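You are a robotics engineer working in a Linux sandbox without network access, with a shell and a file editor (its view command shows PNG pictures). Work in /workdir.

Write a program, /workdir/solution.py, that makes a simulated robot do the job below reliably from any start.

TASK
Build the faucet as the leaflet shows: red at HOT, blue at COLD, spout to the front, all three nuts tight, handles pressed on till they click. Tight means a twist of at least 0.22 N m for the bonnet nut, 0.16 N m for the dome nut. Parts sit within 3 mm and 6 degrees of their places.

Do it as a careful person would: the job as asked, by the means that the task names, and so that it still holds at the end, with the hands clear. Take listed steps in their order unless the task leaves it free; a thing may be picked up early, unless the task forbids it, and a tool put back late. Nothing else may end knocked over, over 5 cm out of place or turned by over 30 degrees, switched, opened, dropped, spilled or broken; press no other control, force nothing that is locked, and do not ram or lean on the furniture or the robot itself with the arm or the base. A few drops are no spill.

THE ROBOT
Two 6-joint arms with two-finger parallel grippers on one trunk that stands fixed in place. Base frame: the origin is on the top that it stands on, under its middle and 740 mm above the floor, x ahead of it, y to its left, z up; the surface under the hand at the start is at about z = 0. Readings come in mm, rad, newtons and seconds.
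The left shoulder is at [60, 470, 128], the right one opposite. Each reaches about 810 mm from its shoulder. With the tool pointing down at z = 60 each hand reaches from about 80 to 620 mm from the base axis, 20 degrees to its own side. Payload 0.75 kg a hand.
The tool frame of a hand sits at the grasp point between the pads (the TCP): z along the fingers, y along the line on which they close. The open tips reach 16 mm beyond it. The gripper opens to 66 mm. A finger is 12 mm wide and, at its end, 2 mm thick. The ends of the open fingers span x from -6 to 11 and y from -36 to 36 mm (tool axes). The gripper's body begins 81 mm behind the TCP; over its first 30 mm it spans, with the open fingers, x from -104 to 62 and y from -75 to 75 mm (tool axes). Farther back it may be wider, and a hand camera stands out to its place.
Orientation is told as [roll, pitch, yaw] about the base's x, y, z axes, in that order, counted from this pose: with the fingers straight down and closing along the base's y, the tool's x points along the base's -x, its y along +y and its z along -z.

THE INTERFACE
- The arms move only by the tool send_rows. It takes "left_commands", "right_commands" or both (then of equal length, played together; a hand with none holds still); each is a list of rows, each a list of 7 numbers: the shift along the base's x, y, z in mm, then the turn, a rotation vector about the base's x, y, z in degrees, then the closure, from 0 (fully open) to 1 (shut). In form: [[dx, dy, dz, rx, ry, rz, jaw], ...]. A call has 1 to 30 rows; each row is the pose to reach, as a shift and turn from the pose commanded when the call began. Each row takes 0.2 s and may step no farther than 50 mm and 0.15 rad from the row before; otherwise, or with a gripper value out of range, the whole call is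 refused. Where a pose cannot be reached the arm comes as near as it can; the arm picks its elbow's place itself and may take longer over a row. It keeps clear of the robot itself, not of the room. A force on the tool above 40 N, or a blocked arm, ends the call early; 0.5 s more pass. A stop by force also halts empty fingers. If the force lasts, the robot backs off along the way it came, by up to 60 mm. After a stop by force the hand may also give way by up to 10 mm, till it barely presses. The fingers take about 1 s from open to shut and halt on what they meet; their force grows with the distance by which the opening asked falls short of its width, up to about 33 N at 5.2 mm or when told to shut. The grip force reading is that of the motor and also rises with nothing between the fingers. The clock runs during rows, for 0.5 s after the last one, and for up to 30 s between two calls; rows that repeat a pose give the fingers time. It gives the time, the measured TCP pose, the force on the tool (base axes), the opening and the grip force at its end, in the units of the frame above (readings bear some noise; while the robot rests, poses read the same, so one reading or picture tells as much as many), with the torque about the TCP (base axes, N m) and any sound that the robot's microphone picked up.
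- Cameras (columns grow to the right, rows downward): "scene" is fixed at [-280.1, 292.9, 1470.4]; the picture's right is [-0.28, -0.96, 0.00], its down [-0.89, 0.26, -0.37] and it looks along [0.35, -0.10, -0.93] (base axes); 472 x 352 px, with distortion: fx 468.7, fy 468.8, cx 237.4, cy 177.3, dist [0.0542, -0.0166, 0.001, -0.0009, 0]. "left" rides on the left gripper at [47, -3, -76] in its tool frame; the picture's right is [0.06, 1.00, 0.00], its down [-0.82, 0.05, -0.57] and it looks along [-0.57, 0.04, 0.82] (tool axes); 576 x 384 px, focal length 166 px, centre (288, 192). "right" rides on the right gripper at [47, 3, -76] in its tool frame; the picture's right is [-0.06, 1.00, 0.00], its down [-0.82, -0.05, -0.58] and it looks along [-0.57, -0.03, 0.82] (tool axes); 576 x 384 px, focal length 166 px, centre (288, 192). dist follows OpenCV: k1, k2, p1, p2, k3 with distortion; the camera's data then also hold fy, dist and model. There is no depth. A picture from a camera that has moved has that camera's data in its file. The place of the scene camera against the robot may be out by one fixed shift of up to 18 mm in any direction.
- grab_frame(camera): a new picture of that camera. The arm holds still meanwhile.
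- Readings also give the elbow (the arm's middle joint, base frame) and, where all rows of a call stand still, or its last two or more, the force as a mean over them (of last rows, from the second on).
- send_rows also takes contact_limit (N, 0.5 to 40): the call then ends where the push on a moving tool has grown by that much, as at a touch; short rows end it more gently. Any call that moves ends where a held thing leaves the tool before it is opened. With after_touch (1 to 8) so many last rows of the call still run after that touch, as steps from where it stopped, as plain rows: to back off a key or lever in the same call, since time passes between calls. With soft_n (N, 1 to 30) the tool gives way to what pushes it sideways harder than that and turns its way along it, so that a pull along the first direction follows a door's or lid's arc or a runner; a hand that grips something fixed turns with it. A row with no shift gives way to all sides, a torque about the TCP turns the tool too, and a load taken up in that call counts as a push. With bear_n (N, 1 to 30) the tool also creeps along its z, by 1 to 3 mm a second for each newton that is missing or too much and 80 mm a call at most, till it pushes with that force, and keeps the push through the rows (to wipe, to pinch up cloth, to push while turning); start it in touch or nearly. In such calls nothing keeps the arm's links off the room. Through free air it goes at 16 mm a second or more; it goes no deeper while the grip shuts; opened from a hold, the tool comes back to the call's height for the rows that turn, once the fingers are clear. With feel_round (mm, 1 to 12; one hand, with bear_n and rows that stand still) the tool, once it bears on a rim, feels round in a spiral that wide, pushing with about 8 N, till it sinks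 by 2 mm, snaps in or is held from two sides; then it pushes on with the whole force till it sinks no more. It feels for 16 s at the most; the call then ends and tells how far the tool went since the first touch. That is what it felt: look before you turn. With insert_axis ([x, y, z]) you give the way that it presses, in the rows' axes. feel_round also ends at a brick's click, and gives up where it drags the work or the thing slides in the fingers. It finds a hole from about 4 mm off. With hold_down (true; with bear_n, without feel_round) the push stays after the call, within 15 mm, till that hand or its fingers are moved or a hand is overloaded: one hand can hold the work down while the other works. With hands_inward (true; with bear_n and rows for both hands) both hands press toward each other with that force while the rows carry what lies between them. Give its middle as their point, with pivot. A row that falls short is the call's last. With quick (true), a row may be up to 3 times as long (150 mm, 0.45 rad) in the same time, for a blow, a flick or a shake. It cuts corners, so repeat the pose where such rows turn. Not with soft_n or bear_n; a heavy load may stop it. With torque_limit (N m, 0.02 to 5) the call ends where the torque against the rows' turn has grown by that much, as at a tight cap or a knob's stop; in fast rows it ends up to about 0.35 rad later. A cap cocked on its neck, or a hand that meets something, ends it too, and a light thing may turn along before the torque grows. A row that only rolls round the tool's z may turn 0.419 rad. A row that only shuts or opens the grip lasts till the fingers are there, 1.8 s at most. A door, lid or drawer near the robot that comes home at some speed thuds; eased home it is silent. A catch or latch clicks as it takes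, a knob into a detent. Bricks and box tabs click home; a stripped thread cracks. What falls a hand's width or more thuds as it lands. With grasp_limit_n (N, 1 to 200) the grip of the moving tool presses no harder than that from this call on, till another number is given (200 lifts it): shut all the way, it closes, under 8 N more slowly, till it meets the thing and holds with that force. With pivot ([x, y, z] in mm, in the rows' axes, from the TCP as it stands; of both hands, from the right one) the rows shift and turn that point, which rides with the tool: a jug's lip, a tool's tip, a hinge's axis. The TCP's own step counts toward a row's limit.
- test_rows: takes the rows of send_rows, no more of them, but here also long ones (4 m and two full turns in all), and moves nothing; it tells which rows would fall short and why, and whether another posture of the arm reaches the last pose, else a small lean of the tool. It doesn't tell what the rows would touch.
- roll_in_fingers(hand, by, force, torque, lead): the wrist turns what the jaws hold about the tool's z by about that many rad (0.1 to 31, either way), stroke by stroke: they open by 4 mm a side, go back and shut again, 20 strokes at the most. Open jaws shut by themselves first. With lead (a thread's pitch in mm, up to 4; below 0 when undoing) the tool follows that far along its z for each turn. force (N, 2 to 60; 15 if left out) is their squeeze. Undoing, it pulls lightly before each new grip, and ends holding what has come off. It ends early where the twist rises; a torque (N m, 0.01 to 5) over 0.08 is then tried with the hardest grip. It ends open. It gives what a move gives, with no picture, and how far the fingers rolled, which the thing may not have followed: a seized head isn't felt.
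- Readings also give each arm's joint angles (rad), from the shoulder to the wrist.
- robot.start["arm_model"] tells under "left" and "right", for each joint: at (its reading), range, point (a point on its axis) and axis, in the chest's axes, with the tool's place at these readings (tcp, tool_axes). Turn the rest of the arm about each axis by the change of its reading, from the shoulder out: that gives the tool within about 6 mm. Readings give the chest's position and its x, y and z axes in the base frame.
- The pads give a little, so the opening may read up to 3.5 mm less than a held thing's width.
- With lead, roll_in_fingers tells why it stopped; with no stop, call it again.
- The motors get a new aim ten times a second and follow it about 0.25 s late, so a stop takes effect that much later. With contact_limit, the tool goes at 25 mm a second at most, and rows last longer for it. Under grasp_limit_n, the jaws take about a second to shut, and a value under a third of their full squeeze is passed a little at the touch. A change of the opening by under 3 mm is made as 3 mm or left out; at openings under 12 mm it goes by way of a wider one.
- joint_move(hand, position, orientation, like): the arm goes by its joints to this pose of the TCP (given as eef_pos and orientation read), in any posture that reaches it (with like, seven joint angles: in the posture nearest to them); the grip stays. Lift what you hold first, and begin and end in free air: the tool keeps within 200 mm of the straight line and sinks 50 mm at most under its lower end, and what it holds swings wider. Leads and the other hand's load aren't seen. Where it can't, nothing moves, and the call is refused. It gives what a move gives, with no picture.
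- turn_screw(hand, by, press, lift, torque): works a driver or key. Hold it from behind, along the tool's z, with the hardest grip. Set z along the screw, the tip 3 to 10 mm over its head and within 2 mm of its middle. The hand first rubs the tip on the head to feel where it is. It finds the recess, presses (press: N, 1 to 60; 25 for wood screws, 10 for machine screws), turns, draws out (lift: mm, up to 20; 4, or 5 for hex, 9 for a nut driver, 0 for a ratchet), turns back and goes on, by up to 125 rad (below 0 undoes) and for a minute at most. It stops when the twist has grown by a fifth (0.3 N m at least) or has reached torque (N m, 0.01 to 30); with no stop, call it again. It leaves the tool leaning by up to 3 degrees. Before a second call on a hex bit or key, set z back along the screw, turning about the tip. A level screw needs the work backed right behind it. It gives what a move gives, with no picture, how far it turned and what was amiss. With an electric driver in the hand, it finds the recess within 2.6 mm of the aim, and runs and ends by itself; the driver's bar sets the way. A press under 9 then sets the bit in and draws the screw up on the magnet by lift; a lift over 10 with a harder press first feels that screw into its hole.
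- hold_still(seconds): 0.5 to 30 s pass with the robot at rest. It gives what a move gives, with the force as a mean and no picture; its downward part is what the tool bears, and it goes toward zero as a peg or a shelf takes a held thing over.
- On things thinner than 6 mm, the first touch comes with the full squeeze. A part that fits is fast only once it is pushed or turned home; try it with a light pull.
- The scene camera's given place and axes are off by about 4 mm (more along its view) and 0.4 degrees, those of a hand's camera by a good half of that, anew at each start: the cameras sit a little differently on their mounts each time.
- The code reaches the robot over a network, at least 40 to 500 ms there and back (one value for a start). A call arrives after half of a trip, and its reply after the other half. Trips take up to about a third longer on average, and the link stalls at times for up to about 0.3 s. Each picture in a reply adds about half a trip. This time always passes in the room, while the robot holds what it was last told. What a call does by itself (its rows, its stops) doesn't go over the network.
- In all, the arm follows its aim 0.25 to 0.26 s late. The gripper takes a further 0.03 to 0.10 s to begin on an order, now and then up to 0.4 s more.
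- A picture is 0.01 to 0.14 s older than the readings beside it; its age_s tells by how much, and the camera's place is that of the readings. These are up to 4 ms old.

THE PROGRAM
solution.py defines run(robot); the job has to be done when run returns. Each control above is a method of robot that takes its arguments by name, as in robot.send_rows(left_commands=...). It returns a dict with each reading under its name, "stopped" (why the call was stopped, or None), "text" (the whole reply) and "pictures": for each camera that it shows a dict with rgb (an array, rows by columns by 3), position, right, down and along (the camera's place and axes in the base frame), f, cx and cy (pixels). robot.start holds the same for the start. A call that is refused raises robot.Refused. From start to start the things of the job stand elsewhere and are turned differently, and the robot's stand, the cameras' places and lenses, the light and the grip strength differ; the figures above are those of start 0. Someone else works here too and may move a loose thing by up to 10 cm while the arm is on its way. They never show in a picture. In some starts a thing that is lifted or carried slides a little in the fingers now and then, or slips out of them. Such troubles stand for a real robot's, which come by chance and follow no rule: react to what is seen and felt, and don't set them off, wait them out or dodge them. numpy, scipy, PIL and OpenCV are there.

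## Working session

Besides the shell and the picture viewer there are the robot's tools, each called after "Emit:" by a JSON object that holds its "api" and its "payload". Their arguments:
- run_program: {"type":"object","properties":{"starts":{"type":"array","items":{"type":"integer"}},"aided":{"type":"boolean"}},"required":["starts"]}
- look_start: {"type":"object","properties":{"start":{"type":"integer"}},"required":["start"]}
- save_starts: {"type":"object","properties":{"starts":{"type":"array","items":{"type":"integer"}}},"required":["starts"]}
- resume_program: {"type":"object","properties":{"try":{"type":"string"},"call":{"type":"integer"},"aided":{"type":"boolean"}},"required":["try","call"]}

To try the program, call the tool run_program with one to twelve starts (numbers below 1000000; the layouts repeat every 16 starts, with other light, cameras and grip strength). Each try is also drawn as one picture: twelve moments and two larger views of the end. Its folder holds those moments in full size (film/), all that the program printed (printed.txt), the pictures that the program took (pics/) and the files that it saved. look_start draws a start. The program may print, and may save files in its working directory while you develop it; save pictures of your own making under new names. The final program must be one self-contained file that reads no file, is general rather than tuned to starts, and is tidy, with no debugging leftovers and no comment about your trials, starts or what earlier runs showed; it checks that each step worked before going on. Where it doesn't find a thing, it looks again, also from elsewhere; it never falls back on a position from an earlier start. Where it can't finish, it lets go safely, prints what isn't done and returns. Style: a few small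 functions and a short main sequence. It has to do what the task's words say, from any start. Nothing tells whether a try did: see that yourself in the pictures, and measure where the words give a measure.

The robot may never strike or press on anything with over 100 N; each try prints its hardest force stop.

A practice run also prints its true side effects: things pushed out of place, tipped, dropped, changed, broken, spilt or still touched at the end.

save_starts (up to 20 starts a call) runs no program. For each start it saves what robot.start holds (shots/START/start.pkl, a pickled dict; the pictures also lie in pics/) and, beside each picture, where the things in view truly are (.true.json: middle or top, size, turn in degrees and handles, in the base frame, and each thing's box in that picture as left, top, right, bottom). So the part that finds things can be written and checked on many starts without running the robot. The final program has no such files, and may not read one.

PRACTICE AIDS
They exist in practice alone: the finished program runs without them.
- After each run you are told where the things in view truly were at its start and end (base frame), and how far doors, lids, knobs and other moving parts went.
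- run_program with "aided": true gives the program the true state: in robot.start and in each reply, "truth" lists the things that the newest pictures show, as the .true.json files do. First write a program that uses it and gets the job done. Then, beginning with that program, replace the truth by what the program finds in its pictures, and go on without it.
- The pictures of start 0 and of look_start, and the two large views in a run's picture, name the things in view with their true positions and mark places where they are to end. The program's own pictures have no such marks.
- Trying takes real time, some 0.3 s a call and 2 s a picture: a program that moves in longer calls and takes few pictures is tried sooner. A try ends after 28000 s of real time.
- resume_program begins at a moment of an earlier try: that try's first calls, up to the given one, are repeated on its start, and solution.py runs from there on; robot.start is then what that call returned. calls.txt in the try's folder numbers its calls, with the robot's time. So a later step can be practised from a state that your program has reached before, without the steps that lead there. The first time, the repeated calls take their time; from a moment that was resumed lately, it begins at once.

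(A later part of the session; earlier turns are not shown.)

```bash
cd /workdir && cat src/g_hands.py; cat rec.py toss.py
```

```text
# ------------------------------------------------------- picking and placing

def reach_for(world, part, take):
    """Brings the open hand down round a part, looking on the way. Returns the part as seen."""
    arm, grasp, rest = take.arm, np.linalg.inv(part.pose) @ take.tool, world.without(part)
    arm.closure = 1 - take.opening / OPEN
    travel(world, arm, backed(take.tool, 50))
    world.forget(part)
    views = []
    for back in (22, 7):
        views.append(arm.look())
        part = see_loose(rest, part, views if part.name == "spout" else views[-1:])
        trace("loose", views[-1], part)  #dev
        if not is_sure(part) and part.score[0] < 0.55:
            must(arm.slide(backed(arm.goal, 25)))
            raise Trouble("it is no longer where it was")
        must(arm.slide(backed(part.pose @ grasp, back), step=10))
    arm.settle(1.2, 3)
    must(arm.slide(part.pose @ grasp, step=3))
    arm.settle(1.4, 2)
    if apply(part.pose, part.shape.points)[:, 2].max() - apply(arm.goal, TIP * UP)[2] < 3.6:
        must(arm.slide(shifted(arm.goal, -4 * UP), step=1.5))
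    return part


def holds(arm, name):
    return arm.shut and 0.55 * kind_of(name).width < arm.gap < kind_of(name).width + 6


def check_hold(arm, name):
    if not holds(arm, name):
        raise Trouble("the fingers do not hold it")


def pick_up(world, arm, part):
    """Grips and lifts a part. Returns it in the tool's frame."""
    must(arm.set_gap(0))
    trace("shut", arm)  #dev
    check_hold(arm, part.name)
    if world.other_than(arm).shut:
        let_go(world.other_than(arm), OPEN)
    held = np.linalg.inv(arm.pose) @ part.pose
    held = part.moved(shifted(held, [0, -apply(held, kind_of(part.name).pinch)[1], 0]))
    must(arm.slide(shifted(arm.goal, (50 if part.name == "spout" else 35) * UP), step=8))
    check_hold(arm, part.name)
    return see_held(world, arm.look(), held)


def tool_for(held, move, lift=0.0):
    """The tool pose, near the planned one, that brings a held part to a height over its goal."""
    goal, planned, turns = move.goal, move.put.tool[:3, :3], kind_of(held.name).turns
    axes = swivel(planned @ held.axis, goal.axis) @ planned
    if turns < 24:
        spin = heading(goal.pose[:3, :3].T @ axes @ held.pose[:3, 0])
        axes = turn(-wrap(spin, 2 * np.pi / turns) * goal.axis) @ axes
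    return frame(goal.at + lift * UP - axes @ held.at, axes)


def let_go(arm, opening):
    """Eases off, opens the fingers and draws them back."""
    arm.follow([arm.joints], firm=False)
    arm.set_gap(opening)
    must(arm.slide(backed(arm.goal, 50), step=12))


def set_down(world, move, held):
    """Puts a held part on the table."""
    arm = move.put.arm
    travel(world, arm, tool_for(held, move, 40), held)
    held = see_held(world, arm.look(), held)
    must(arm.slide(tool_for(held, move, 9), step=12))
    arm.settle(2, 2)
    for lift in (4, 1, -2):
        must(arm.slide(tool_for(held, move, lift), step=1.5))
        if arm.pose[2, 3] < tool_for(held, move, 0.5)[2, 3]:
            break
    trace("set down", arm)  #dev
    world.loose.append(held.moved(shifted(move.goal.pose, (apply(arm.pose, held.at) - move.goal.at) * [1, 1, 0])))
    let_go(arm, move.put.opening)


def check_carry(world, move, held):
    """Looks how the part sits in the fingers and where the base is. Returns the part and its offset from its goal."""
    view, place = move.put.arm.look(), np.linalg.inv(world.base.pose) @ move.goal.pose
    check_hold(move.put.arm, held.name)
    watch_base(world, view, held.moved(view.tool @ held.pose))
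    held, move.goal.pose = see_held(world, view, held), world.base.pose @ place
    trace("offset", apply(view.tool, held.at) - move.goal.at)  #dev
    return held, apply(view.tool, held.at) - move.goal.at


def line_up(world, move, held):
    """Brings a held part from above its place to rest just over the close fit, by sight."""
    arm, kind = move.put.arm, kind_of(held.name)
    held, _ = check_carry(world, move, held)
    if kind.clear > kind.entry:
        must(arm.slide(tool_for(held, move, kind.clear + 6 - kind.home)))
        arm.settle(2, 2)
    for _ in range(3):
        must(arm.slide(tool_for(held, move, kind.entry + 4 - kind.home), step=6))
        arm.settle(0.7, 4)
        held, offset = check_carry(world, move, held)
        if np.hypot(*offset[:2]) < 1:
            break
    return held


def rock(arm):
    """Circles the tool, wider and wider, until what it holds sinks in. Returns whether it did."""
    centre = arm.goal
    for radius in (1.5, 2.5, 3.5):
        must(arm.follow([inverse(arm.side, shifted(centre, radius * out)) for out in (*circle(8), np.zeros(3))]))
        trace("rock", arm)  #dev
        if arm.lag < 2.5:
            return True
    return False


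def lower(world, move, held):
    """Lowers a held part over its place for as long as it goes and the hand has room."""
    arm, kind = move.put.arm, kind_of(held.name)
    lifts = [*np.arange(kind.entry - kind.home, max(kind.entry - kind.home - 10, 0), -3.0)]
    lowest, gap = kind.caught - kind.home - 8 if held.name == "spout" else 0, arm.gap
    for lift in (*lifts, *np.linspace(lifts[-1], lowest, int((lifts[-1] - lowest) / 6) + 2)[1:]):
        pose = tool_for(held, move, lift)
        if kind.home + lift < kind.caught - 4 and room_around(world, arm.side, [inverse(arm.side, pose)], arm.gap).min() < -1:
            break
        must(arm.slide(pose, step=2))
        trace("lower", arm)  #dev
        if abs(arm.gap - gap) > 1:
            break
        if arm.lag > 3.5 and (kind.home + lift + arm.lag < kind.caught + 0.5 or not rock(arm)):
            break


def put_on(world, move, held):
    """Puts a held part on the base, and lets go once it is caught there."""
    arm, kind = move.put.arm, kind_of(held.name)
    travel(world, arm, tool_for(held, move, kind.clear + 16 - kind.home), held)
    for _ in range(4):
        held = line_up(world, move, held)
        lower(world, move, held)
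        held, offset = check_carry(world, move, held)
        if kind.home + offset[2] < kind.caught + 1.5 and np.hypot(*offset[:2]) < (8 if held.name == "spout" else 3):
            world.mounted.append(move.goal)
            return let_go(arm, move.put.opening)
        must(arm.slide(shifted(arm.goal, (kind.clear + 14 - kind.home - offset[2] + arm.lag) * UP), step=5))
    raise Trouble("it does not go on")


def hand_over(world, move, held, receive):
    """Offers a held part to the other hand, which takes it and stands it on the table."""
    arm, grasp = move.put.arm, np.linalg.inv(move.goal.pose) @ receive.tool
    travel(world, arm, move.put.tool, held)
    held = see_held(world, arm.look(), held)
    part = held.moved(arm.pose @ held.pose)
    receive.tool = part.pose @ grasp
    onward = way_out(world, part, receive)
    if onward.goal is part:
        raise Trouble("there is no place to stand it")
    world.loose.append(part)
    try:
        carry(world, part, onward, set_down)
    finally:
        world.loose[:] = [thing for thing in world.loose if thing is not part]


def carry(world, part, move, deliver):
    """Picks a part up and has it delivered. After a mishap the hand is left empty."""
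    arm, held = move.take.arm, None
    part = reach_for(world, part, move.take)
    try:
        held = pick_up(world, arm, part)
        deliver(world, move, held)
    except Trouble:
        if held and holds(arm, part.name):
            arm.setbacks.append(arm.pose)
            arm.slide(shifted(arm.goal, 30 * UP), step=6)
            set_down(world, way_out(world, part, move.take), see_held(world, arm.look(), held))
        elif arm.shut:
            world.last_seen[part.name] = arm.pose[:3, 3]
            if deliver is put_on and np.hypot(*(arm.pose - move.put.tool)[:2, 3]) < 30:
                world.mounted.append(move.goal)
            let_go(arm, max(move.take.opening, arm.gap + 8))
        raise


def bring(world, goal):
    """Makes one move of a part toward its goal on the base, finding the part first if need be."""
    while sum(thing.name == goal.name for thing in world.things) < COUNTS[goal.name]:
        search(world, goal.name)
    part = max((part for part in world.loose if part.name == goal.name), key=lambda part: part.at[1])
    if upside_down(part):
        move, receive = plan_hand_over(world, part)
        deliver = partial(hand_over, receive=receive)
    else:
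        move = plan_move(world, part, goal)
        deliver = put_on if move and move.goal is goal else set_down
    if not move:
        world.forget(part)
        raise Trouble("no hand can bring it to its place")
    trace("move", goal.name, move)  #dev
    carry(world, part, move, deliver)


# ------------------------------------------- screwing, pressing and shifting

PITCH = 1.5


def free_rolls(world, arm, pose, gap):
    """The widest range through which the hand can roll at an upright tool pose."""
    q, rolls = inverse(arm.side, pose), np.linspace(-2.85, 2.85, 39)
    free = room_around(world, arm.side, [np.r_[q[:5], roll] for roll in rolls], gap).min(1) > 0
    free &= within_limits(np.r_[q[:5], 0]) and q[2] > STRETCHED
    runs = [[roll for roll, _ in run] for ok, run in itertools.groupby(zip(rolls, free), key=lambda pair: pair[1]) if ok]
    widest = max(runs, key=len, default=[0.0])
    return widest[0], widest[-1]


def wind_up(arm, torque):
    """Turns on in small steps for as long as the twist builds up. Returns whether it reached the torque."""
    for count in range(12):
        arm.roll(min(arm.planned[5] + 0.018, 3.03), firm=False, rest=2)
        trace("wind", arm)  #dev
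        if arm.twist > torque or (count >= 2 and arm.twist < 0.13):
            break
    return arm.twist > torque


def stroke(arm, brisk, end, torque):
    """Turns what the fingers hold, slowly from one wrist angle on, up to another. Returns whether it got tight."""
    for angle, step in ((min(brisk, end), 0.13), (end, 0.05)):
        while arm.planned[5] < angle - 0.01:
            if (arm.roll(angle, step, firm=False, torque_limit=0.15) or arm.twist > 0.15) and wind_up(arm, torque):
                return True
    return False


def tighten(world, nut, lift):
    """Screws a nut down from a height over its place, stroke by stroke. Returns whether it took its torque."""
    kind, turned, needed = kind_of(nut.name), 0.0, lift / PITCH * 2 * np.pi
    opening = kind.width + 12

    def grip_pose():
        return frame(nut.at + (TIP + 3.5 + max((needed - turned) * PITCH / (2 * np.pi) - 2, 1)) * UP, DOWN)

    arm = max(world.arms, key=lambda arm: np.ptp(free_rolls(world, arm, grip_pose(), opening)))
    start, end = free_rolls(world, arm, grip_pose(), opening)
    if end - start < 0.5:
        raise Trouble("there is no room to turn it")
    arm.closure = 1 - opening / OPEN
    travel(world, arm, backed(forward(arm.side, np.r_[inverse(arm.side, grip_pose())[:5], start]), 40))
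    tight = False
    while not tight and turned < needed + 15:
        must(arm.roll(start))
        watch_base(world, arm.look())
        must(arm.slide(forward(arm.side, np.r_[inverse(arm.side, grip_pose())[:5], start]), step=8))
        arm.settle(1.1, 3)
        must(arm.set_gap(0))
        trace("stroke grip", arm)  #dev
        if not holds(arm, nut.name):
            break
        tight = stroke(arm, start + needed - turned - 5, end, kind.torque)
        turned += arm.joints[5] - start
        trace("stroke", arm, turned)  #dev
        arm.follow([arm.joints], firm=False)
        arm.set_gap(opening)
    let_go(arm, opening)
    return tight


def press(world, part, lift, force):
    """Presses a part down with the fingertips until it clicks or the push has grown by the force. Returns whether it clicked."""
    top, gap = kind_of(part.name).top
    routes = [[fingertips_at(part.at + (top + by) * UP, yaw) for by in (lift + 25, lift + 6, 4)] for yaw in YAWS]
    arm, (high, near, home) = easiest(world.without(part), routes, gap)
    arm.closure = 1 - gap / OPEN
    travel(world, arm, high)
    must(arm.slide(near))
    arm.settle(1, 3)
    limit, clicked, stop = min(arm.push + force, 36), False, None
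    while not (clicked or stop) and arm.push < limit and arm.lag < force and arm.pose[2, 3] > home[2, 3] - 12:
        stop = arm.slide(shifted(arm.goal, (-3 if arm.push < limit - 12 else -1.5) * UP), step=1.6)
        trace("press", arm)  #dev
        clicked = any(sound in str(arm.reply.get("heard")) for sound in ("click", "snap"))
    must(arm.slide(high, step=8))
    return clicked


def drag(world, tools, opening, change):
    """Grips a thing by the easiest of some tool poses and moves it over its support. Returns how far the hand came."""
    arm, (tool, high, _) = easiest(world, [[tool, backed(tool, 60), backed(change @ tool, 60)] for tool in tools], opening)
    arm.closure = 1 - opening / OPEN
    travel(world, arm, high)
    must(arm.slide(tool, step=10))
    arm.settle(1.2, 3)
    must(arm.set_gap(0))
    start = arm.pose
    arm.slide(change @ start, step=2)
    trace("drag", arm)  #dev
    shift = (arm.pose - start)[:3, 3] * [1, 1, 0]
    let_go(arm, opening)
    return shift




import pickle as _pk, time as _time, traceback as _tb
np.set_printoptions(precision=1,suppress=True,linewidth=200)
_REC=None; _OUT=[]
def _say(*a): _OUT.append(' '.join(map(str,a)))
class Recorder:
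    def __init__(s, robot):
        s.robot=robot; s.start=robot.start; s.Refused=robot.Refused; s.log=[]; s.notes=[]
    def __getattr__(s, name):
        def call(**kw):
            r=getattr(s.robot,name)(**kw); s.log.append((name,kw,{**r,'text':'','pictures':{k:{**p,'rgb':None} for k,p in r.get('pictures',{}).items()}}))
            if name=='send_rows':
                x=[l for l in r['text'].split('\n') if 'out of reach' in l or not l.startswith(('left','right','chest','t:','stops so far'))]
                if x: _say(f'#{len(s.log)}  !!',*x)
            return r
        return call
    def seen(s,view): view.call=len(s.log); view.truth=s.log[-1][2].get('truth',[])
    def note(s,*a): s.notes.append((len(s.log),)+a)
    def dump(s):
        _pk.dump(dict(start=s.start,log=s.log,notes=s.notes),open('log.pkl','wb')); open('trace.txt','w').write('\n'.join(_OUT)+'\n')
def _true(view,th):
    n={'base':'faucet base','spout':'swivel spout'}.get(th.name,th.name)
    T=[t for t in view.truth if t['name']==n]
    if not T: return ''
    t=min(T,key=lambda t:np.linalg.norm(t['centre']-th.middle))
    return f" true-seen {t['centre']-th.middle} foot {t['foot_top_z'][0]:.0f} tilt {t['tilt']:.0f} yaw {t['yaw']:.0f}"
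def trace(tag,*a):
    r=_REC; h=f'#{len(r.log)} {tag}:'
    if isinstance(a[0],View):
        v,th=a; r.note('fit',tag,v.call,th.name,th.pose.copy(),th.score)
        x=f" hand {apply(np.linalg.inv(v.tool),th.at)}" if tag=='held' else ''
        _say(h,th.name,th.at,f'tilt {np.degrees(tilt(th.axis)):.0f} yaw {np.degrees(heading(th.pose[:3,0])):.1f} score %.2f/%.2f'%tuple(th.score)+x+_true(v,th))
    elif isinstance(a[0],Arm):
        m=a[0]; p,c=m.pose,m.goal
        _say(h,p[:3,3],'miss',p[:3,3]-c[:3,3],'F',np.array(m.reading('contact_force')),'Tz %.2f q6 %.2f gap'%(m.reading('ft_torque')[2],m.joints[5]),m.gap,*(np.round(x,2) for x in a[1:]))
    elif tag=='move':
        m=a[1]; _say('\n'+h,a[0],m.take.arm.side,'cost %.1f'%m.cost,'at',m.take.tool[:3,3],'to',m.goal.at,'tilts %.0f %.0f'%tuple(np.degrees(tilt(-g.tool[:3,2])) for g in (m.take,m.put)),'cpu %.0f'%_time.process_time())
    elif tag=='found':
        if len(r.log)>42:
            _say(h,a[0],*[f'{t.at} tilt {np.degrees(tilt(t.axis)):.0f} %.2f/%.2f'%tuple(t.score)+_true(a[2],t) for t in a[1]] or ['none',[(t['centre'],t['tilt']) for t in a[2].truth if t['name'].endswith(a[0])]])
            for t in a[1]: r.note('fit',tag,a[2].call,t.name,t.pose.copy(),t.score)
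    elif tag=='survey':
        w=a[0]
        for m in w.arms: r.note('errors',m.side,m.errors.copy(),m.mount.copy())
        r.note('things',[(t.name,t.pose.copy()) for t in w.things])
        _say(h,'base',w.base.at,[(t.name,round(float(np.prod(t.score)),2)) for t in w.loose])
    else: _say(h,*a)
_run=run
def run(robot):
    global _REC
    _REC=Recorder(robot)
    try: _run(_REC)
    except Exception: print(_tb.format_exc()[-1500:]); _say(_tb.format_exc())
    finally:
        import resource; _say('peak MB',resource.getrusage(0).ru_maxrss//1024,'cpu %.0f'%_time.process_time()); _REC.dump()


_rng=None
def toss(world,move,held):
    arm=move.take.arm; near=_rng.random()<NEAR
    for k in range(300):
        at=np.r_[world.base.at[:2]+_rng.uniform(-110,110,2),_rng.uniform(100,170)] if near else np.r_[_rng.uniform(170,480),_rng.uniform(-150,380),_rng.uniform(70,130)]
        if not near and world.depth(np.array([at*[1,1,0]+5*UP]))[0]<45: continue
        pose=frame(at,turn_z(_rng.uniform(-3,3))@turn_y(_rng.uniform(*ANG)*_rng.choice([-1,1]))@DOWN)
        q=posture(arm.side,pose)
        if q is not None and room_around(world,arm.side,[q],66,held).min()>10: break
    travel(world,arm,pose,held); arm.set_gap(OPEN); arm.set_gap(0)
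    _say('TOSS',held.name,at,'tilt %.0f'%np.degrees(tilt(pose[:3,:3]@held.axis)))
    raise Trouble('tossed')
NEAR=0.25; ANG=(0.6,1.9)
def _run(robot):
    global _rng, put_on
    _rng=np.random.default_rng(int(abs(robot.start['left_eef_pos'][0]*10)))
    world=get_bearings([Arm(robot,'left'),Arm(robot,'right')]); done=[]
    def put_on(world,move,held):
        done.append(1); set_down(world,way_out(world,held.moved(np.eye(4)),move.take),held)
    for name,x in [STEPS[k] for k in ORDER]:
        goal=place_of(world,name,x); done.clear()
        try:
            part=max((p for p in world.loose if p.name==name),key=lambda p:p.at[1]); move=plan_move(world,part,goal)
            carry(world,part,move,toss)
        except Trouble as t: _say('first',name,t)
        try:
            for k in range(6):
                try: bring(world,goal)
                except Trouble as t: trace('mishap',name,t)
                if done: break
        except Lost as t: _say('LOST',t)
        print(name,'ok' if done else 'FAILED'); _say('RESULT',name,bool(done))
    withdraw(world)
ORDER=[9,4,8,2]
```

```bash
cd /workdir && cat f.sh show.py && for s in 3 8; do echo "=== $s"; cut -c1-220 runs/022_start$s/trace.txt | head -150; done
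```

```text
# f <run> <fromcall> <tocall> [width]
f () { awk -v a=$2 -v b=$3 '{n=substr($1,2)+0; if(substr($1,1,1)=="#") c=n; if(c>=a&&c<=b) print}' runs/${1/_/_start}/trace.txt | sed 's/score //; s/true-seen/ts/' | cut -c1-${4:-170}; }
"""show.py out run:call[:half] ... : crops with the fitted model of that call"""
from off import *
import sys
ims=[];cache={}
for a in sys.argv[2:]:
    run,call,*h=a.split(':'); run=glob.glob(f'/workdir/runs/{run.replace("_","_start")}')[0].split('/')[-1]
    if run not in cache: cache[run]=replay(run)
    D,arms,views=cache[run]; v=max((v for v in views if v.call<=int(call)),key=lambda v:v.call)
    fits=[n for n in D['notes'] if n[1]=='fit' and n[3]==v.call]
    if not fits or h==['full']: ims.append(cv2.resize(v.rgb,(600,400))[:,100:500] if h!=['full'] else cv2.resize(v.rgb,(400,400))); continue
    n=fits[-1]; th=Thing(n[4],n[5]); half=float(h[0]) if h else th.shape.size*1.8
    ims+=[crop(v,th.middle,half,400)[0],overlay(v,th.shape,th.pose,th.middle,half,400)]
save(sys.argv[1],sheet([cv2.resize(i,(300,300)) for i in ims],4,1))
=== 3
#40 base score: (np.float64(0.7507270410736924), np.float64(0.7760209081183218)) (np.float64(0.8619479633898204), np.float64(0.8614019191087908))
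#40 survey: base [366. 162.   0.] [('spout', 0.55), ('hot handle', 0.62), ('cold handle', 0.72), ('hot cartridge', 0.39), ('cold cartridge', 0.26), ('bonnet nut', 0.7), ('bonnet nut', 0.67), ('bearing ring', 0.77), ('bel
#43 loose: hot handle [ 422.9 -173.5    0. ] tilt 0 yaw -32.1 score 0.79/0.86 true-seen [ 0.1  1.5 -0. ] foot 0 tilt 0 yaw 147
#45 loose: hot handle [ 422.3 -174.3    0.5] tilt 0 yaw -33.5 score 0.81/0.90 true-seen [ 0.7  2.3 -0.5] foot 0 tilt 0 yaw 147
#50 shut: [ 421.5 -174.    21.5] miss [-0.4 -1.6 -2. ] F [-2.8 -1.7  1.6] Tz -0.03 q6 -1.08 gap 26.4
#52 held: hot handle [ 422.1 -175.2   33.9] tilt 0 yaw -33.9 score 0.80/0.88 hand [ 1.9  0.  21.5] true-seen [0.8 1.2 0.1] foot 34 tilt 0 yaw 147
TOSS hot handle [467.7   9.  102. ] tilt 48
first hot handle tossed
#65 found: hot handle none [([475.0, 98.0, 17.0], 58)]
#67 found: hot handle none [([475.0, 98.0, 17.0], 58)]
#89 found: hot handle [482.5 102.6   8.7] tilt 54 0.70/0.80 true-seen [1.  1.6 0.7] foot -26 tilt 58 yaw -81

#89 move: hot handle left cost 12.8 at [470.5  94.1  23.7] to [368.9 263.5  92. ] tilts 9 45 cpu 65
#91 loose: hot handle [482.9 104.2   8.6] tilt 56 yaw -82.3 score 0.80/0.87 true-seen [0.8 0.2 1.1] foot -26 tilt 58 yaw -81
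#93 loose: hot handle [483.  104.4   8.6] tilt 56 yaw -82.7 score 0.82/0.89 true-seen [ 0.7 -0.1  1.1] foot -26 tilt 58 yaw -81
#100 shut: [471.3  96.4  22.6] miss [ 0.5  0.9 -0.5] F [0.3 0.  5.2] Tz 0.01 q6 -1.49 gap 39.6
#103 mishap: hot handle the fingers do not hold it
#107 found: hot handle [481.6 103.8   6.9] tilt 55 0.68/0.87 true-seen [0.7 1.7 2.6] foot -26 tilt 58 yaw -80

#107 move: hot handle left cost 15.9 at [467.4  92.7  21.6] to [368.9 263.5  92. ] tilts 5 60 cpu 72
#109 loose: hot handle [480.1 104.1   7.2] tilt 55 yaw -81.9 score 0.68/0.94 true-seen [2.3 1.5 2.2] foot -26 tilt 58 yaw -80
#111 loose: hot handle [481.6 104.6   8.7] tilt 56 yaw -79.9 score 0.66/0.99 true-seen [0.9 1.  1.1] foot -26 tilt 58 yaw -80
#116 shut: [466.1  94.3  23.4] miss [-0.9  1.   0.5] F [10.5 -9.2 -0.5] Tz 0.01 q6 1.76 gap 39.4
#119 mishap: hot handle the fingers do not hold it
#123 found: hot handle [478.9 104.7   9.1] tilt 52 0.76/0.80 true-seen [ 1.1  1.6 -0.1] foot -26 tilt 58 yaw -79

#123 move: hot handle left cost 12.7 at [467.9  95.9  24.6] to [368.9 263.5  92. ] tilts 7 45 cpu 81
#125 loose: hot handle [479.6 105.8   9.5] tilt 56 yaw -80.9 score 0.79/0.88 true-seen [0.9 0.9 0.3] foot -26 tilt 58 yaw -79
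#127 loose: hot handle [480.1 106.    8.9] tilt 56 yaw -81.2 score 0.80/0.87 true-seen [0.2 0.8 0.8] foot -26 tilt 58 yaw -79
#131 shut: [467.9  97.7  20.9] miss [-0.6  1.4 -2.5] F [-5.3  5.3  2.2] Tz 0.00 q6 -1.52 gap 39.4
#134 mishap: hot handle the fingers do not hold it
#138 found: hot handle [478.1 105.7   7.2] tilt 53 0.68/0.89 true-seen [1.  0.9 2.1] foot -26 tilt 58 yaw -80

#138 move: hot handle left cost 13.1 at [466.9  96.4  22.6] to [368.9 263.5  92. ] tilts 9 45 cpu 89
#140 loose: hot handle [479.1 107.4   7.3] tilt 56 yaw -81.2 score 0.80/0.86 true-seen [ 0.2 -0.6  2.4] foot -26 tilt 58 yaw -80
#142 loose: hot handle [479.5 107.9   7.4] tilt 56 yaw -80.5 score 0.79/0.86 true-seen [-0.3 -0.9  2.4] foot -26 tilt 58 yaw -80
#147 shut: [466.4  97.4  20.9] miss [-1.6 -0.5 -1.2] F [ 1.3 -0.1  4.3] Tz 0.06 q6 -1.54 gap 38.2
#150 mishap: hot handle the fingers do not hold it
#154 found: hot handle [475.9 100.1   7.3] tilt 54 0.71/0.88 true-seen [1.  1.5 2. ] foot -26 tilt 58 yaw -86

#154 move: hot handle left cost 13.1 at [463.6  92.2  22.7] to [368.9 263.5  92. ] tilts 9 45 cpu 97
#156 loose: hot handle [477.1 102.2   7.4] tilt 56 yaw -87.2 score 0.79/0.86 true-seen [-0.1 -0.4  2.3] foot -26 tilt 58 yaw -86
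#158 loose: hot handle [477.6 102.4   7.4] tilt 56 yaw -86.6 score 0.80/0.88 true-seen [-0.5 -0.6  2.4] foot -26 tilt 58 yaw -86
#161 shut: [465.2  93.7  21.1] miss [ 0.5 -0.5 -1. ] F [ 1.2 -1.6  5.3] Tz 0.11 q6 -1.44 gap 39.4
#164 mishap: hot handle the fingers do not hold it
#168 found: hot handle [477.4 100.2   7.5] tilt 56 0.71/0.88 true-seen [0.7 0.6 2.3] foot -26 tilt 58 yaw -86

#168 move: hot handle left cost 15.9 at [461.9  90.2  21.7] to [368.9 263.5  92. ] tilts 4 60 cpu 106
#170 loose: hot handle [475.7 100.3   7.9] tilt 56 yaw -87.9 score 0.69/0.94 true-seen [2.3 0.6 1.8] foot -26 tilt 58 yaw -86
#172 loose: hot handle [477.5 100.9   9.1] tilt 59 yaw -86.8 score 0.72/0.99 true-seen [0.9 0.2 1.3] foot -26 tilt 58 yaw -86
#177 shut: [460.5  90.9  18.2] miss [-0.9  0.4 -4.1] F [-0.1  0.6  4.1] Tz -0.03 q6 1.84 gap 38.4
#180 mishap: hot handle the fingers do not hold it
RESULT hot handle False
#183 loose: bell cover [111.1 179.4   1.1] tilt 0 yaw 0.0 score 0.73/0.78 true-seen [ 0.9  0.6 -1.1] foot 0 tilt 0 yaw -173
#185 loose: bell cover [111.1 179.6   1.1] tilt 0 yaw 0.0 score 0.67/0.87 true-seen [ 0.9  0.4 -1.1] foot 0 tilt 0 yaw -173
#189 shut: [111.2 180.3  24.7] miss [ 0.1  0.7 -1.4] F [ 1.5 -1.7 10.1] Tz -0.06 q6 -2.70 gap 43.0
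#191 held: bell cover [110.5 178.3  41.7] tilt 1 yaw 0.1 score 0.72/0.84 hand [ 1.3  0.1 23.7] true-seen [ 1.4  1.5 -0.7] foot 40 tilt 1 yaw -173
TOSS bell cover [279.2 132.7 146.7] tilt 89
first bell cover tossed
#201 found: bell cover none [([122.0, 263.0, 23.0], 101), ([228.0, 120.0, 14.0], 0)]
#203 found: bell cover none [([122.0, 263.0, 23.0], 101), ([228.0, 120.0, 14.0], 0)]
#225 found: bell cover none [([122.0, 263.0, 23.0], 101), ([228.0, 120.0, 14.0], 0)]
#242 found: bell cover none [([122.0, 263.0, 23.0], 101), ([228.0, 120.0, 14.0], 0)]
#247 found: bell cover none [([122.0, 263.0, 23.0], 101), ([228.0, 120.0, 14.0], 0)]
#249 found: bell cover none [([122.0, 263.0, 23.0], 101), ([228.0, 120.0, 14.0], 0)]
#253 found: bell cover none [([122.0, 263.0, 23.0], 101), ([228.0, 120.0, 14.0], 0)]
#256 found: bell cover none [([122.0, 263.0, 23.0], 101), ([228.0, 120.0, 14.0], 0)]
#262 found: bell cover none [([122.0, 263.0, 23.0], 101), ([228.0, 120.0, 14.0], 0)]
#264 found: bell cover none [([122.0, 263.0, 23.0], 101), ([228.0, 120.0, 14.0], 0)]
#270 found: bell cover none [([122.0, 263.0, 23.0], 101), ([228.0, 120.0, 14.0], 0)]
#273 found: bell cover none [([122.0, 263.0, 23.0], 101), ([228.0, 120.0, 14.0], 0)]
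LOST the bell cover is nowhere to be seen
RESULT bell cover False
#277 loose: dome nut [483.6 -74.3  -0.3] tilt 0 yaw 0.0 score 0.65/0.87 true-seen [-1.6  1.3  0.5] foot 0 tilt 0 yaw -102
#279 loose: dome nut [482.6 -74.6  -0.6] tilt 0 yaw 0.0 score 0.67/0.88 true-seen [-0.6  1.6  0.7] foot 0 tilt 0 yaw -102
#285 shut: [483.3 -74.4  21.4] miss [0.7 0.2 1.6] F [5.6 6.2 6.8] Tz -0.04 q6 -2.91 gap 36.7
#287 held: dome nut [482.6 -75.   36.4] tilt 4 yaw -0.1 score 0.79/0.94 hand [-2.2 -0.  21.3] true-seen [ 0.7  1.6 -0.3] foot 36 tilt 0 yaw -103
TOSS dome nut [ 293.9 -147.6  104.8] tilt 44
first dome nut tossed
#297 found: dome nut [ 170.9 -200.2   -0. ] tilt 0 0.71/0.89 true-seen [-0.9  3.2  0.1] foot 0 tilt 0 yaw -119

#297 move: dome nut right cost 6.8 at [ 170.9 -200.2   20.5] to [240.  20.  -0.] tilts 0 0 cpu 155
#299 loose: dome nut [ 169.8 -199.    -0.2] tilt 0 yaw 0.0 score 0.69/0.84 true-seen [0.3 2.  0.3] foot 0 tilt 0 yaw -119
#301 loose: dome nut [ 169.3 -199.1   -0.5] tilt 0 yaw 0.0 score 0.70/0.84 true-seen [0.7 2.1 0.6] foot 0 tilt 0 yaw -119
#309 shut: [ 169.8 -197.8   26.1] miss [0.5 1.3 6.1] F [ 1.9  4.3 -0.1] Tz 0.00 q6 -0.38 gap 37.7
#311 held: dome nut [ 169.8 -198.5   28.9] tilt 0 yaw 0.1 score 0.58/0.93 hand [ 0.9 -0.  30.2] true-seen [1.2 1.5 4.2] foot 33 tilt 0 yaw -119
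#313 held: dome nut [239.7  22.1  39.6] tilt 0 yaw 90.2 score 0.76/0.98 hand [ 1.1  0.  30. ] true-seen [0.3 1.9 4.5] foot 44 tilt 1 yaw -29
#316 set down: [239.2  18.8  29.2] miss [-0.2 -1.  -1.8] F [-2.7 -4.7  0.1] Tz -0.04 q6 -1.94 gap 37.7

#319 move: dome nut left cost 5.1 at [239.7  18.9  20.5] to [366.  162.  113.5] tilts 0 0 cpu 156
#324 loose: dome nut [240.2  19.1   0. ] tilt 0 yaw 0.0 score 0.75/0.78 true-seen [0.8 1.9 0.1] foot 0 tilt 0 yaw -29
#326 loose: dome nut [240.3  19.3   0.3] tilt 0 yaw 0.0 score 0.77/0.78 true-seen [ 0.7  1.7 -0.2] foot 0 tilt 0 yaw -29
#330 shut: [240.4  20.4  19.5] miss [ 0.1  1.  -1.3] F [ 0.3 -0.7  4.3] Tz 0.02 q6 1.95 gap 37.7
#332 held: dome nut [239.   19.5  35.8] tilt 0 yaw -0.1 score 0.77/0.89 hand [-0.7  0.  20.1] true-seen [1.  0.5 1.3] foot 37 tilt 0 yaw -29
#334 held: dome nut [180.5 199.6  40.2] tilt 0 yaw -44.8 score 0.70/0.94 hand [-1.3 -0.  21.8] true-seen [1.5 0.3 2.9] foot 43 tilt 0 yaw -73
#337 set down: [180.8 199.8  21.7] miss [-0.1  0.8 -1.1] F [ 0.3 -0.6  2.1] Tz 0.04 q6 2.77 gap 37.7
RESULT dome nut True
#343 loose: bonnet nut [165.1 -25.9  -0.3] tilt 0 yaw 0.0 score 0.81/0.91 true-seen [0.9 0.9 0.3] foot 0 tilt 0 yaw -116
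#345 loose: bonnet nut [164.9 -25.9  -0.5] tilt 0 yaw 0.0 score 0.84/0.93 true-seen [1.1 0.9 0.5] foot 0 tilt 0 yaw -116
#348 shut: [165.5 -25.6  18.8] miss [ 0.5  0.3 -1.7] F [ 1.1 -2.7  7.2] Tz 0.02 q6 -0.58 gap 32.4
#350 held: bonnet nut [165.7 -27.2  35.4] tilt 0 yaw -0.0 score 0.76/0.95 hand [-1.2  0.1 20.3] true-seen [0.3 2.2 1.6] foot 37 tilt 0 yaw -117
TOSS bonnet nut [260.8  41.4  84.6] tilt 42
first bonnet nut tossed
#360 found: bonnet nut [275.7  33.1   0. ] tilt 0 0.87/0.94 true-seen [ 0.4  0.9 -0. ] foot 0 tilt 0 yaw 102

#360 move: bonnet nut left cost 4.9 at [275.7  33.1  21. ] to [368.9 263.5  66. ] tilts 0 0 cpu 164
#362 loose: bonnet nut [275.5  33.4  -0.4] tilt 0 yaw 0.0 score 0.76/0.93 true-seen [0.5 0.6 0.4] foot 0 tilt 0 yaw 102
#364 loose: bonnet nut [275.8  33.2  -0.7] tilt 0 yaw 0.0 score 0.79/0.95 true-seen [0.2 0.8 0.7] foot 0 tilt 0 yaw 102
#368 shut: [275.9  33.7  21. ] miss [0.  0.5 0.6] F [ 0.8 -1.   5.5] Tz 0.03 q6 -1.12 gap 32.4
#370 held: bonnet nut [276.4  33.3  34. ] tilt 0 yaw -0.1 score 0.70/0.96 hand [-0.1  0.  21.8] true-seen [0.7 0.7 1. ] foot 35 tilt 0 yaw 102
#372 held: bonnet nut [178.5 -20.6  37.9] tilt 0 yaw -30.0 score 0.73/0.95 hand [ 0.   0.  21.8] true-seen [0.5 1.7 1.1] foot 39 tilt 0 yaw 72
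#375 set down: [180.3 -20.   21.7] miss [ 0.3  0.1 -1.1] F [-0.2 -0.9  2.5] Tz 0.03 q6 -0.81 gap 32.4
RESULT bonnet nut True
peak MB 315 cpu 169
=== 8
#40 base score: (np.float64(0.738083336795611), np.float64(0.774787440932476)) (np.float64(0.8395104606470485), np.float64(0.8897615555298659))
#40 survey: base [374.5 168.7   0. ] [('spout', 0.44), ('hot handle', 0.7), ('cold handle', 0.75), ('hot cartridge', 0.34), ('cold cartridge', 0.2), ('bonnet nut', 0.78), ('bonnet nut', 0.74), ('bearing ring', 0.7), ('be
#43 loose: hot handle [ 332.2 -171.8    0.5] tilt 0 yaw -6.0 score 0.85/0.91 true-seen [-2.2  1.8 -0.5] foot 0 tilt 0 yaw -96
#45 loose: hot handle [ 332.3 -171.9    1.1] tilt 0 yaw -6.4 score 0.85/0.90 true-seen [-2.3  1.9 -1.1] foot 0 tilt 0 yaw -96
#49 shut: [ 330.7 -169.7   25. ] miss [-0.3  0.7  0.9] F [0.8 1.  5.6] Tz 0.00 q6 -1.41 gap 26.0
#51 held: hot handle [ 333.5 -173.1   33.8] tilt 1 yaw -7.3 score 0.83/0.87 hand [ 2.4 -0.1 24.7] true-seen [-2.6  1.1 -0.8] foot 31 tilt 3 yaw -97
#53  !! heard: thud
TOSS hot handle [227.5 -44.5 127.2] tilt 39
first hot handle tossed
#61 found: hot handle none [([290.0, 137.0, 17.0], 58)]
#63 found: hot handle none [([290.0, 137.0, 17.0], 58)]
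#86 found: hot handle [289.2 126.4   8.7] tilt 54 0.68/0.68 true-seen [-1.1  0.2  0.8] foot -26 tilt 58 yaw -162
#86 mishap: hot handle no hand can bring it to its place
#90 found: hot handle [289.8 127.    9.1] tilt 53 0.65/0.76 true-seen [-1.3 -0.3  0.2] foot -26 tilt 58 yaw -162
#90 mishap: hot handle no hand can bring it to its place
#94 found: hot handle [289.9 126.9   9. ] tilt 53 0.63/0.77 true-seen [-1.5 -0.2  0.2] foot -26 tilt 58 yaw -162
#94 mishap: hot handle no hand can bring it to its place
#98 found: hot handle [289.9 127.1   9. ] tilt 53 0.64/0.77 true-seen [-1.4 -0.4  0.3] foot -26 tilt 58 yaw -162
#98 mishap: hot handle no hand can bring it to its place
#102 found: hot handle [290.2 126.7   9.3] tilt 54 0.65/0.77 true-seen [-1.6 -0.1 -0. ] foot -26 tilt 58 yaw -162
#102 mishap: hot handle no hand can bring it to its place
#106 found: hot handle [290.1 127.    8.6] tilt 53 0.67/0.77 true-seen [-1.5 -0.4  0.7] foot -26 tilt 58 yaw -162
#106 mishap: hot handle no hand can bring it to its place
RESULT hot handle False
#108 loose: bell cover [219.1  49.3   0.2] tilt 0 yaw 0.0 score 0.79/0.96 true-seen [-1.1 -0.3 -0.2] foot 0 tilt 0 yaw 135
#110 loose: bell cover [219.6  49.2   0.6] tilt 0 yaw 0.0 score 0.76/0.96 true-seen [-1.6 -0.2 -0.6] foot 0 tilt 0 yaw 135
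#114 shut: [219.2  48.8  26.8] miss [-0.4 -0.3  1.2] F [-2.3  5.1  3.7] Tz 0.03 q6 2.19 gap 43.0
#116 held: bell cover [219.6  51.   31.3] tilt 1 yaw 0.2 score 0.74/0.89 hand [-0.2  0.  26.6] true-seen [-0.6 -0.8 -0.3] foot 31 tilt 1 yaw 135
TOSS bell cover [341.3 168.  151.8] tilt 45
first bell cover tossed
#126 found: bell cover none [([74.0, 53.0, 14.0], 180), ([635.0, -152.0, 14.0], 0)]
#128 found: bell cover none [([74.0, 53.0, 14.0], 180), ([635.0, -152.0, 14.0], 0)]
#149 found: bell cover [75.3 52.5 28. ] tilt 180 0.74/0.98 true-seen [-1.3  0.5 -0. ] foot 0 tilt 180 yaw 139

#149 move: bell cover left cost 14.1 at [77.8 56.8 33.8] to [420.   0. 260.] tilts 15 75 cpu 116
#151 loose: bell cover [74.8 53.5 28.4] tilt 180 yaw 180.0 score 0.80/0.89 true-seen [-0.8 -0.5 -0.4] foot 0 tilt 180 yaw 139
#153 loose: bell cover [74.4 53.4 27.9] tilt 180 yaw 180.0 score 0.78/0.88 true-seen [-0.4 -0.4  0.1] foot 0 tilt 180 yaw 139
#156 shut: [76.  57.5 32.3] miss [-0.9 -0.2 -1.5] F [-0.2  0.2  2.7] Tz 0.04 q6 -2.35 gap 49.1
#158 held: bell cover [75.4 54.6 62.2] tilt 180 yaw -179.9 score 0.75/0.90 hand [3.1 0.1 6.5] true-seen [-0.4  0.4  0.8] foot 35 tilt 180 yaw 139
#161 held: bell cover [422.2  -0.6 254.8] tilt 91 yaw 1.8 score 0.77/0.81 hand [2.4 0.1 8.3] true-seen [-1.4  2.6 -0.5] foot 224 tilt 91 yaw 1
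#164 loose: bell cover [425.6  -2.3 254.8] tilt 92 yaw 1.2 score 0.82/0.99 true-seen [-3.7  3.3  0.6] foot 225 tilt 91 yaw 0
#166 loose: bell cover [425.4  -1.8 254.5] tilt 91 yaw 0.6 score 0.75/1.00 true-seen [-2.5  2.8  0.7] foot 225 tilt 91 yaw 0
#172 shut: [425.  -26.9 253.3] miss [-0.4 -0.1 -0.8] F [-2.4 -1.9  2.3] Tz -0.20 q6 2.60 gap 42.0
#177 held: bell cover [426.2  -1.3 282.6] tilt 90 yaw 0.3 score 0.78/1.00 hand [ 0.2  0.  24.5] true-seen [-3.3  3.3  1.4] foot 254 tilt 90 yaw 2
#181 held: bell cover [194.2 -45.2  39.7] tilt 2 yaw 136.3 score 0.69/0.96 hand [ 0.3  0.  24. ] true-seen [-1.5  0.9 -0.7] foot 38 tilt 2 yaw 178
#187 set down: [200.3 -39.5  28.6] miss [-0.1  0.5  6.7] F [-0.7  1.6 12.7] Tz 0.05 q6 1.52 gap 41.6

#190 move: bell cover left cost 4.3 at [199.9 -39.4  25. ] to [376.  270.3  60. ] tilts 0 0 cpu 137
#193 loose: bell cover [199.7 -37.    0.7] tilt 0 yaw 0.0 score 0.71/0.71 true-seen [-1.7 -0.  -0.7] foot 0 tilt 0 yaw 179
#195 loose: bell cover [199.4 -37.    1. ] tilt 0 yaw 0.0 score 0.69/0.82 true-seen [-1.4 -0.  -1. ] foot 0 tilt 0 yaw 179
#199 shut: [200.5 -37.5  25.3] miss [ 1.  -0.5 -0.7] F [0.2 0.  5.1] Tz 0.06 q6 -1.04 gap 41.8
#201 held: bell cover [195.9 -36.1  32.6] tilt 1 yaw -0.5 score 0.71/0.81 hand [ 0.8  0.1 25.5] true-seen [-1.   0.2  0.4] foot 32 tilt 1 yaw 179
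#204 held: bell cover [178.8 180.6  39.4] tilt 1 yaw 164.9 score 0.68/0.75 hand [ 0.4  0.1 26.8] true-seen [ 0.1 -0.6  0.6] foot 40 tilt 1 yaw -16
#208 set down: [180.  180.6  25.8] miss [0.3 0.4 1. ] F [ 0.  -1.1  7.6] Tz 0.05 q6 2.49 gap 41.8
RESULT bell cover True
#216 loose: dome nut [473.1 -94.6  -0.1] tilt 0 yaw 0.0 score 0.76/0.88 true-seen [-2.1  0.6  0.3] foot 0 tilt 0 yaw -81
#218 loose: dome nut [473.2 -94.9  -0. ] tilt 0 yaw 0.0 score 0.80/0.87 true-seen [-2.1  0.9  0.1] foot 0 tilt 0 yaw -81
#224 shut: [471.7 -96.2  18.8] miss [-1.5 -1.2 -1.8] F [-0.3  0.   4.5] Tz 0.01 q6 -2.41 gap 37.2
#226 held: dome nut [474.  -93.7  30.4] tilt 0 yaw 0.0 score 0.81/0.97 hand [ 0.4 -0.  22.5] true-seen [-1.   0.7  3.7] foot 34 tilt 0 yaw -80
TOSS dome nut [197.9 -48.5 109. ] tilt 63
first dome nut tossed
#236 found: dome nut [219.7 -80.9  21.8] tilt 180 0.82/0.99 true-seen [-1.7  0.9  0.1] foot 0 tilt 180 yaw -151

#236 move: dome nut left cost 13.3 at [221.7 -77.6  27.8] to [420.   0. 260.] tilts 15 75 cpu 153
#239 loose: dome nut [219.8 -79.1  21.7] tilt 180 yaw 180.0 score 0.73/0.86 true-seen [-1.8 -0.9  0.1] foot 0 tilt 180 yaw -151
#241 loose: dome nut [219.3 -79.7  21.7] tilt 180 yaw 180.0 score 0.73/0.89 true-seen [-1.4 -0.3  0.2] foot 0 tilt 180 yaw -151
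#245 shut: [220.6 -75.2  26.8] miss [-0.7  1.1 -0.9] F [ 1.1 -1.   3.6] Tz -0.02 q6 -2.18 gap 37.8
#247 held: dome nut [219.7 -79.1  49. ] tilt 166 yaw 179.0 score 0.82/0.94 hand [2.3 0.1 9.5] true-seen [-2.1 -2.2  3.6] foot 31 tilt 179 yaw -151
#250 held: dome nut [423.7  -4.4 253.1] tilt 77 yaw -6.4 score 0.79/0.00 hand [ 2.   0.1 10.7] true-seen [-0.9  4.1 -2.5] foot 226 tilt 91 yaw 1
#253 loose: dome nut [424.5  -1.6 254.6] tilt 77 yaw -6.6 score 0.82/0.80 true-seen [-2.7  3.2 -1. ] foot 230 tilt 90 yaw 1
#255 loose: dome nut [424.6  -1.3 254.5] tilt 77 yaw -6.5 score 0.82/0.80 true-seen [-2.7  2.9  0.1] foot 230 tilt 90 yaw 1
#263 shut: [422.3 -21.9 260.2] miss [-2.6 -0.6  1.1] F [5.7 3.3 0. ] Tz -0.01 q6 2.94 gap 39.5
#267  !! right hand out of reach, approached as far as the arm can: row 5 (row 5: joint 6 at its end (1 is at the shoulder); short by 8.0 mm and 0.017 rad)
#269  !! heard: thud
#270 mishap: dome nut right hand out of reach, approached as far as the arm can
#272 mishap: dome nut the arm is out of step with its orders
#278 found: dome nut none [([465.0, 112.0, 11.0], 180)]
#281 found: dome nut none [([465.0, 112.0, 11.0], 180)]
#303 found: dome nut none [([465.0, 112.0, 11.0], 180)]
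#320 found: dome nut none [([465.0, 112.0, 11.0], 180)]
#324 found: dome nut none [([465.0, 112.0, 11.0], 180)]
#326 found: dome nut none [([465.0, 112.0, 11.0], 180)]
#330 found: dome nut none [([465.0, 112.0, 11.0], 180)]
#333 found: dome nut none [([465.0, 112.0, 11.0], 180)]
#339 found: dome nut none [([465.0, 112.0, 11.0], 180)]
#342 found: dome nut none [([465.0, 112.0, 11.0], 180)]
#347 found: dome nut none [([465.0, 112.0, 11.0], 180)]
#350 found: dome nut none [([465.0, 112.0, 11.0], 180)]
LOST the dome nut is nowhere to be seen
RESULT dome nut False
#352 loose: bonnet nut [296.2 -39.2   0.2] tilt 0 yaw 0.0 score 0.87/0.93 true-seen [-1.1  0.2 -0.2] foot 0 tilt 0 yaw -116
#354 loose: bonnet nut [296.4 -38.8   0.3] tilt 0 yaw 0.0 score 0.87/0.82 true-seen [-1.4 -0.2 -0.3] foot 0 tilt 0 yaw -116
#358 shut: [295.9 -38.6  20. ] miss [-0.5  0.1 -1.3] F [ 3. -7.  8.] Tz 0.03 q6 1.48 gap 33.0
#360 held: bonnet nut [295.8 -37.7  30.7] tilt 1 yaw -0.0 score 0.87/0.78 hand [-0.7  0.1 21.6] true-seen [-0.7  0.7  1.3] foot 32 tilt 1 yaw -116
TOSS bonnet nut [228.8 319.8 104.4] tilt 60
first bonnet nut tossed
#371 found: bonnet nut [218.2 294.2  -0. ] tilt 0 0.86/0.94 true-seen [-1.1 -0.2  0. ] foot 0 tilt 0 yaw -77

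#371 move: bonnet nut left cost 4.9 at [218.2 294.2  21. ] to [376.  270.3  66. ] tilts 0 0 cpu 193
#374 loose: bonnet nut [217.6 294.6  -0.5] tilt 0 yaw 0.0 score 0.82/0.93 true-seen [-0.6 -0.6  0.5] foot 0 tilt 0 yaw -77
#376 loose: bonnet nut [217.2 294.5  -1. ] tilt 0 yaw 0.0 score 0.80/0.93 true-seen [-0.1 -0.5  1. ] foot 0 tilt 0 yaw -77
#379 shut: [217.  294.   19.8] miss [-0.1 -0.5 -0.2] F [ 2.1 -3.7  3.8] Tz -0.05 q6 2.56 gap 33.2
#381 held: bonnet nut [216.2 296.   34.6] tilt 1 yaw -0.1 score 0.82/0.93 hand [-0.3  0.1 22. ] true-seen [ 0.8 -1.1  2.4] foot 37 tilt 1 yaw -77
#384 held: bonnet nut [141.  102.4  37.2] tilt 1 yaw -105.1 score 0.73/0.96 hand [-0.4  0.1 22.8] true-seen [-2.  -2.4  2.8] foot 40 tilt 0 yaw 174
#388 set down: [139.9  99.8  19.6] miss [ 0.2  0.3 -1.2] F [ 0.3 -0.8  1.5] Tz 0.02 q6 -2.42 gap 33.0
RESULT bonnet nut True
peak MB 320 cpu 200
```

```bash
cd /workdir && ./py show.py t1 022_3:93:45 022_3:111:45 022_3:203:full 022_3:201:full 022_8:278:full 022_8:281:full 022_8:90:60 022_8:250:40 2>&1 | tail -3; cat off.py
```

```text
"""offline helpers: rebuild Views from a run's log"""
from lib import *
from tools import *
np.set_printoptions(precision=1,suppress=True,linewidth=200)
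class FakeRobot:
    def __init__(s,start): s.start=start
def replay(run):
    D=pickle.load(open(f'/workdir/runs/{run}/log.pkl','rb'))
    rb=FakeRobot(D['start']); arms={s:Arm(rb,s) for s in('left','right')}
    for n in D['notes']:
        if n[1]=='errors':
            arms[n[2]].errors=n[3]
            if len(n)>4: arms[n[2]].mount=n[4]
    tags={n[0]-1:n[3] for n in D['notes'] if n[1]=='view'}
    views=[]; files=iter(sorted((p for p in glob.glob(f'/workdir/runs/{run}/pics/*.png') if int(p.split('/')[-1].split('_')[0])>0),key=lambda p:int(p.split('/')[-1].split('_')[0])))
    for i,(name,kw,r) in enumerate(D['log']):
        if name=='grab_frame':
            p=r['pictures'][kw['camera']]
            if p['rgb'] is None: p['rgb']=np.ascontiguousarray(cv2.imread(next(files))[...,::-1])
            if kw['camera']=='scene': continue
            a=arms[kw['camera']]; v=View(a,r['pictures'][a.side]); v.tag=tags.get(i,''); v.call=i+1; v.truth=r.get('truth'); views.append(v)
        elif name!='test_rows':
            for a in arms.values(): a.reply=r
    for a in arms.values():
        vs=[v for v in views if v.arm is a][:len(TOURS[a.side])]
        if vs: a.table_tint=table_tint(vs)
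    return D,arms,views
def crop(v,P,half,size=400,img=None):
    """undistorted virtual-camera crop centred on point P, upright; half = half width in mm"""
    P=np.array(P,float); z=unit(P-v.eye); x=unit(np.cross(z,UP)) if abs(z[2])<0.97 else unit(np.cross(z,-v.camera[:3,1])); y=np.cross(z,x)
    g=np.linspace(-half,half,size); G=P+g[None,:,None]*x+g[:,None,None]*y
    px=v.project(G).astype(np.float32)
    im=cv2.remap(v.rgb if img is None else img,px[...,0],px[...,1],cv2.INTER_CUBIC)
    def to(Q):
        d=np.asarray(Q,float)-v.eye; d=d*((P-v.eye)@z/(d@z))[...,None]+v.eye-P
        return (np.stack([d@x,d@y],-1)+half)/(2*half)*(size-1)
    return im,to
def overlay(v,shape,pose,P,half,size=450,col=(0,255,0)):
    im,to=crop(v,P,half,size); im=im.copy()
    eye=apply(np.linalg.inv(pose),v.eye); p,d=shape.edges(eye,1.5)
    st=np.geomspace(1.2,120,22); vis=(shape.distance(p[:,None]+unit(eye-p)[:,None]*st[:,None]).min(1)>-0.25)&(shape.distance(p)>-.4)
    for x,y in to(apply(pose,p[vis])): cv2.circle(im,(int(round(x)),int(round(y))),0,col,-1); cv2.circle(im,(int(round(x))+1,int(round(y))),0,col,-1)
    return im
TOURLOG={int(p.split('start')[1])%16:p.split('/')[-1] for p in glob.glob('/workdir/runs/00[89]_start*')}
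def true_pose(t):
    n={'faucet base':'base','swivel spout':'spout'}.get(t['name'],t['name'])
    if n not in SHAPES: return None
    c=t['centre']; z=t['foot_top_z'][0]; a=turn_z(np.radians(t['yaw']))
    if n=='spout':
        a=turn_z(np.radians(t['yaw']-90)); return Thing(n,frame(np.array([c[0],c[1],z])-a@[91,0,0],a))
    return Thing(n,frame([c[0],c[1],z],a))
COLS=np.array([(255,0,0),(0,0,255),(255,210,0),(170,170,170),(0,170,0),(70,30,0)],np.float32)
def paintim(p): return np.clip(p@COLS,0,255).astype(np.uint8)
def tourviews(s):
    D,arms,views=replay(TOURLOG[s])
    for a,(e,m) in zip((arms['left'],arms['right']),pickle.load(open(f'/workdir/cal/cal{s}.pkl','rb'))): a.errors=e; a.mount=m
    for v in views: v.locate()
    return arms,views
```

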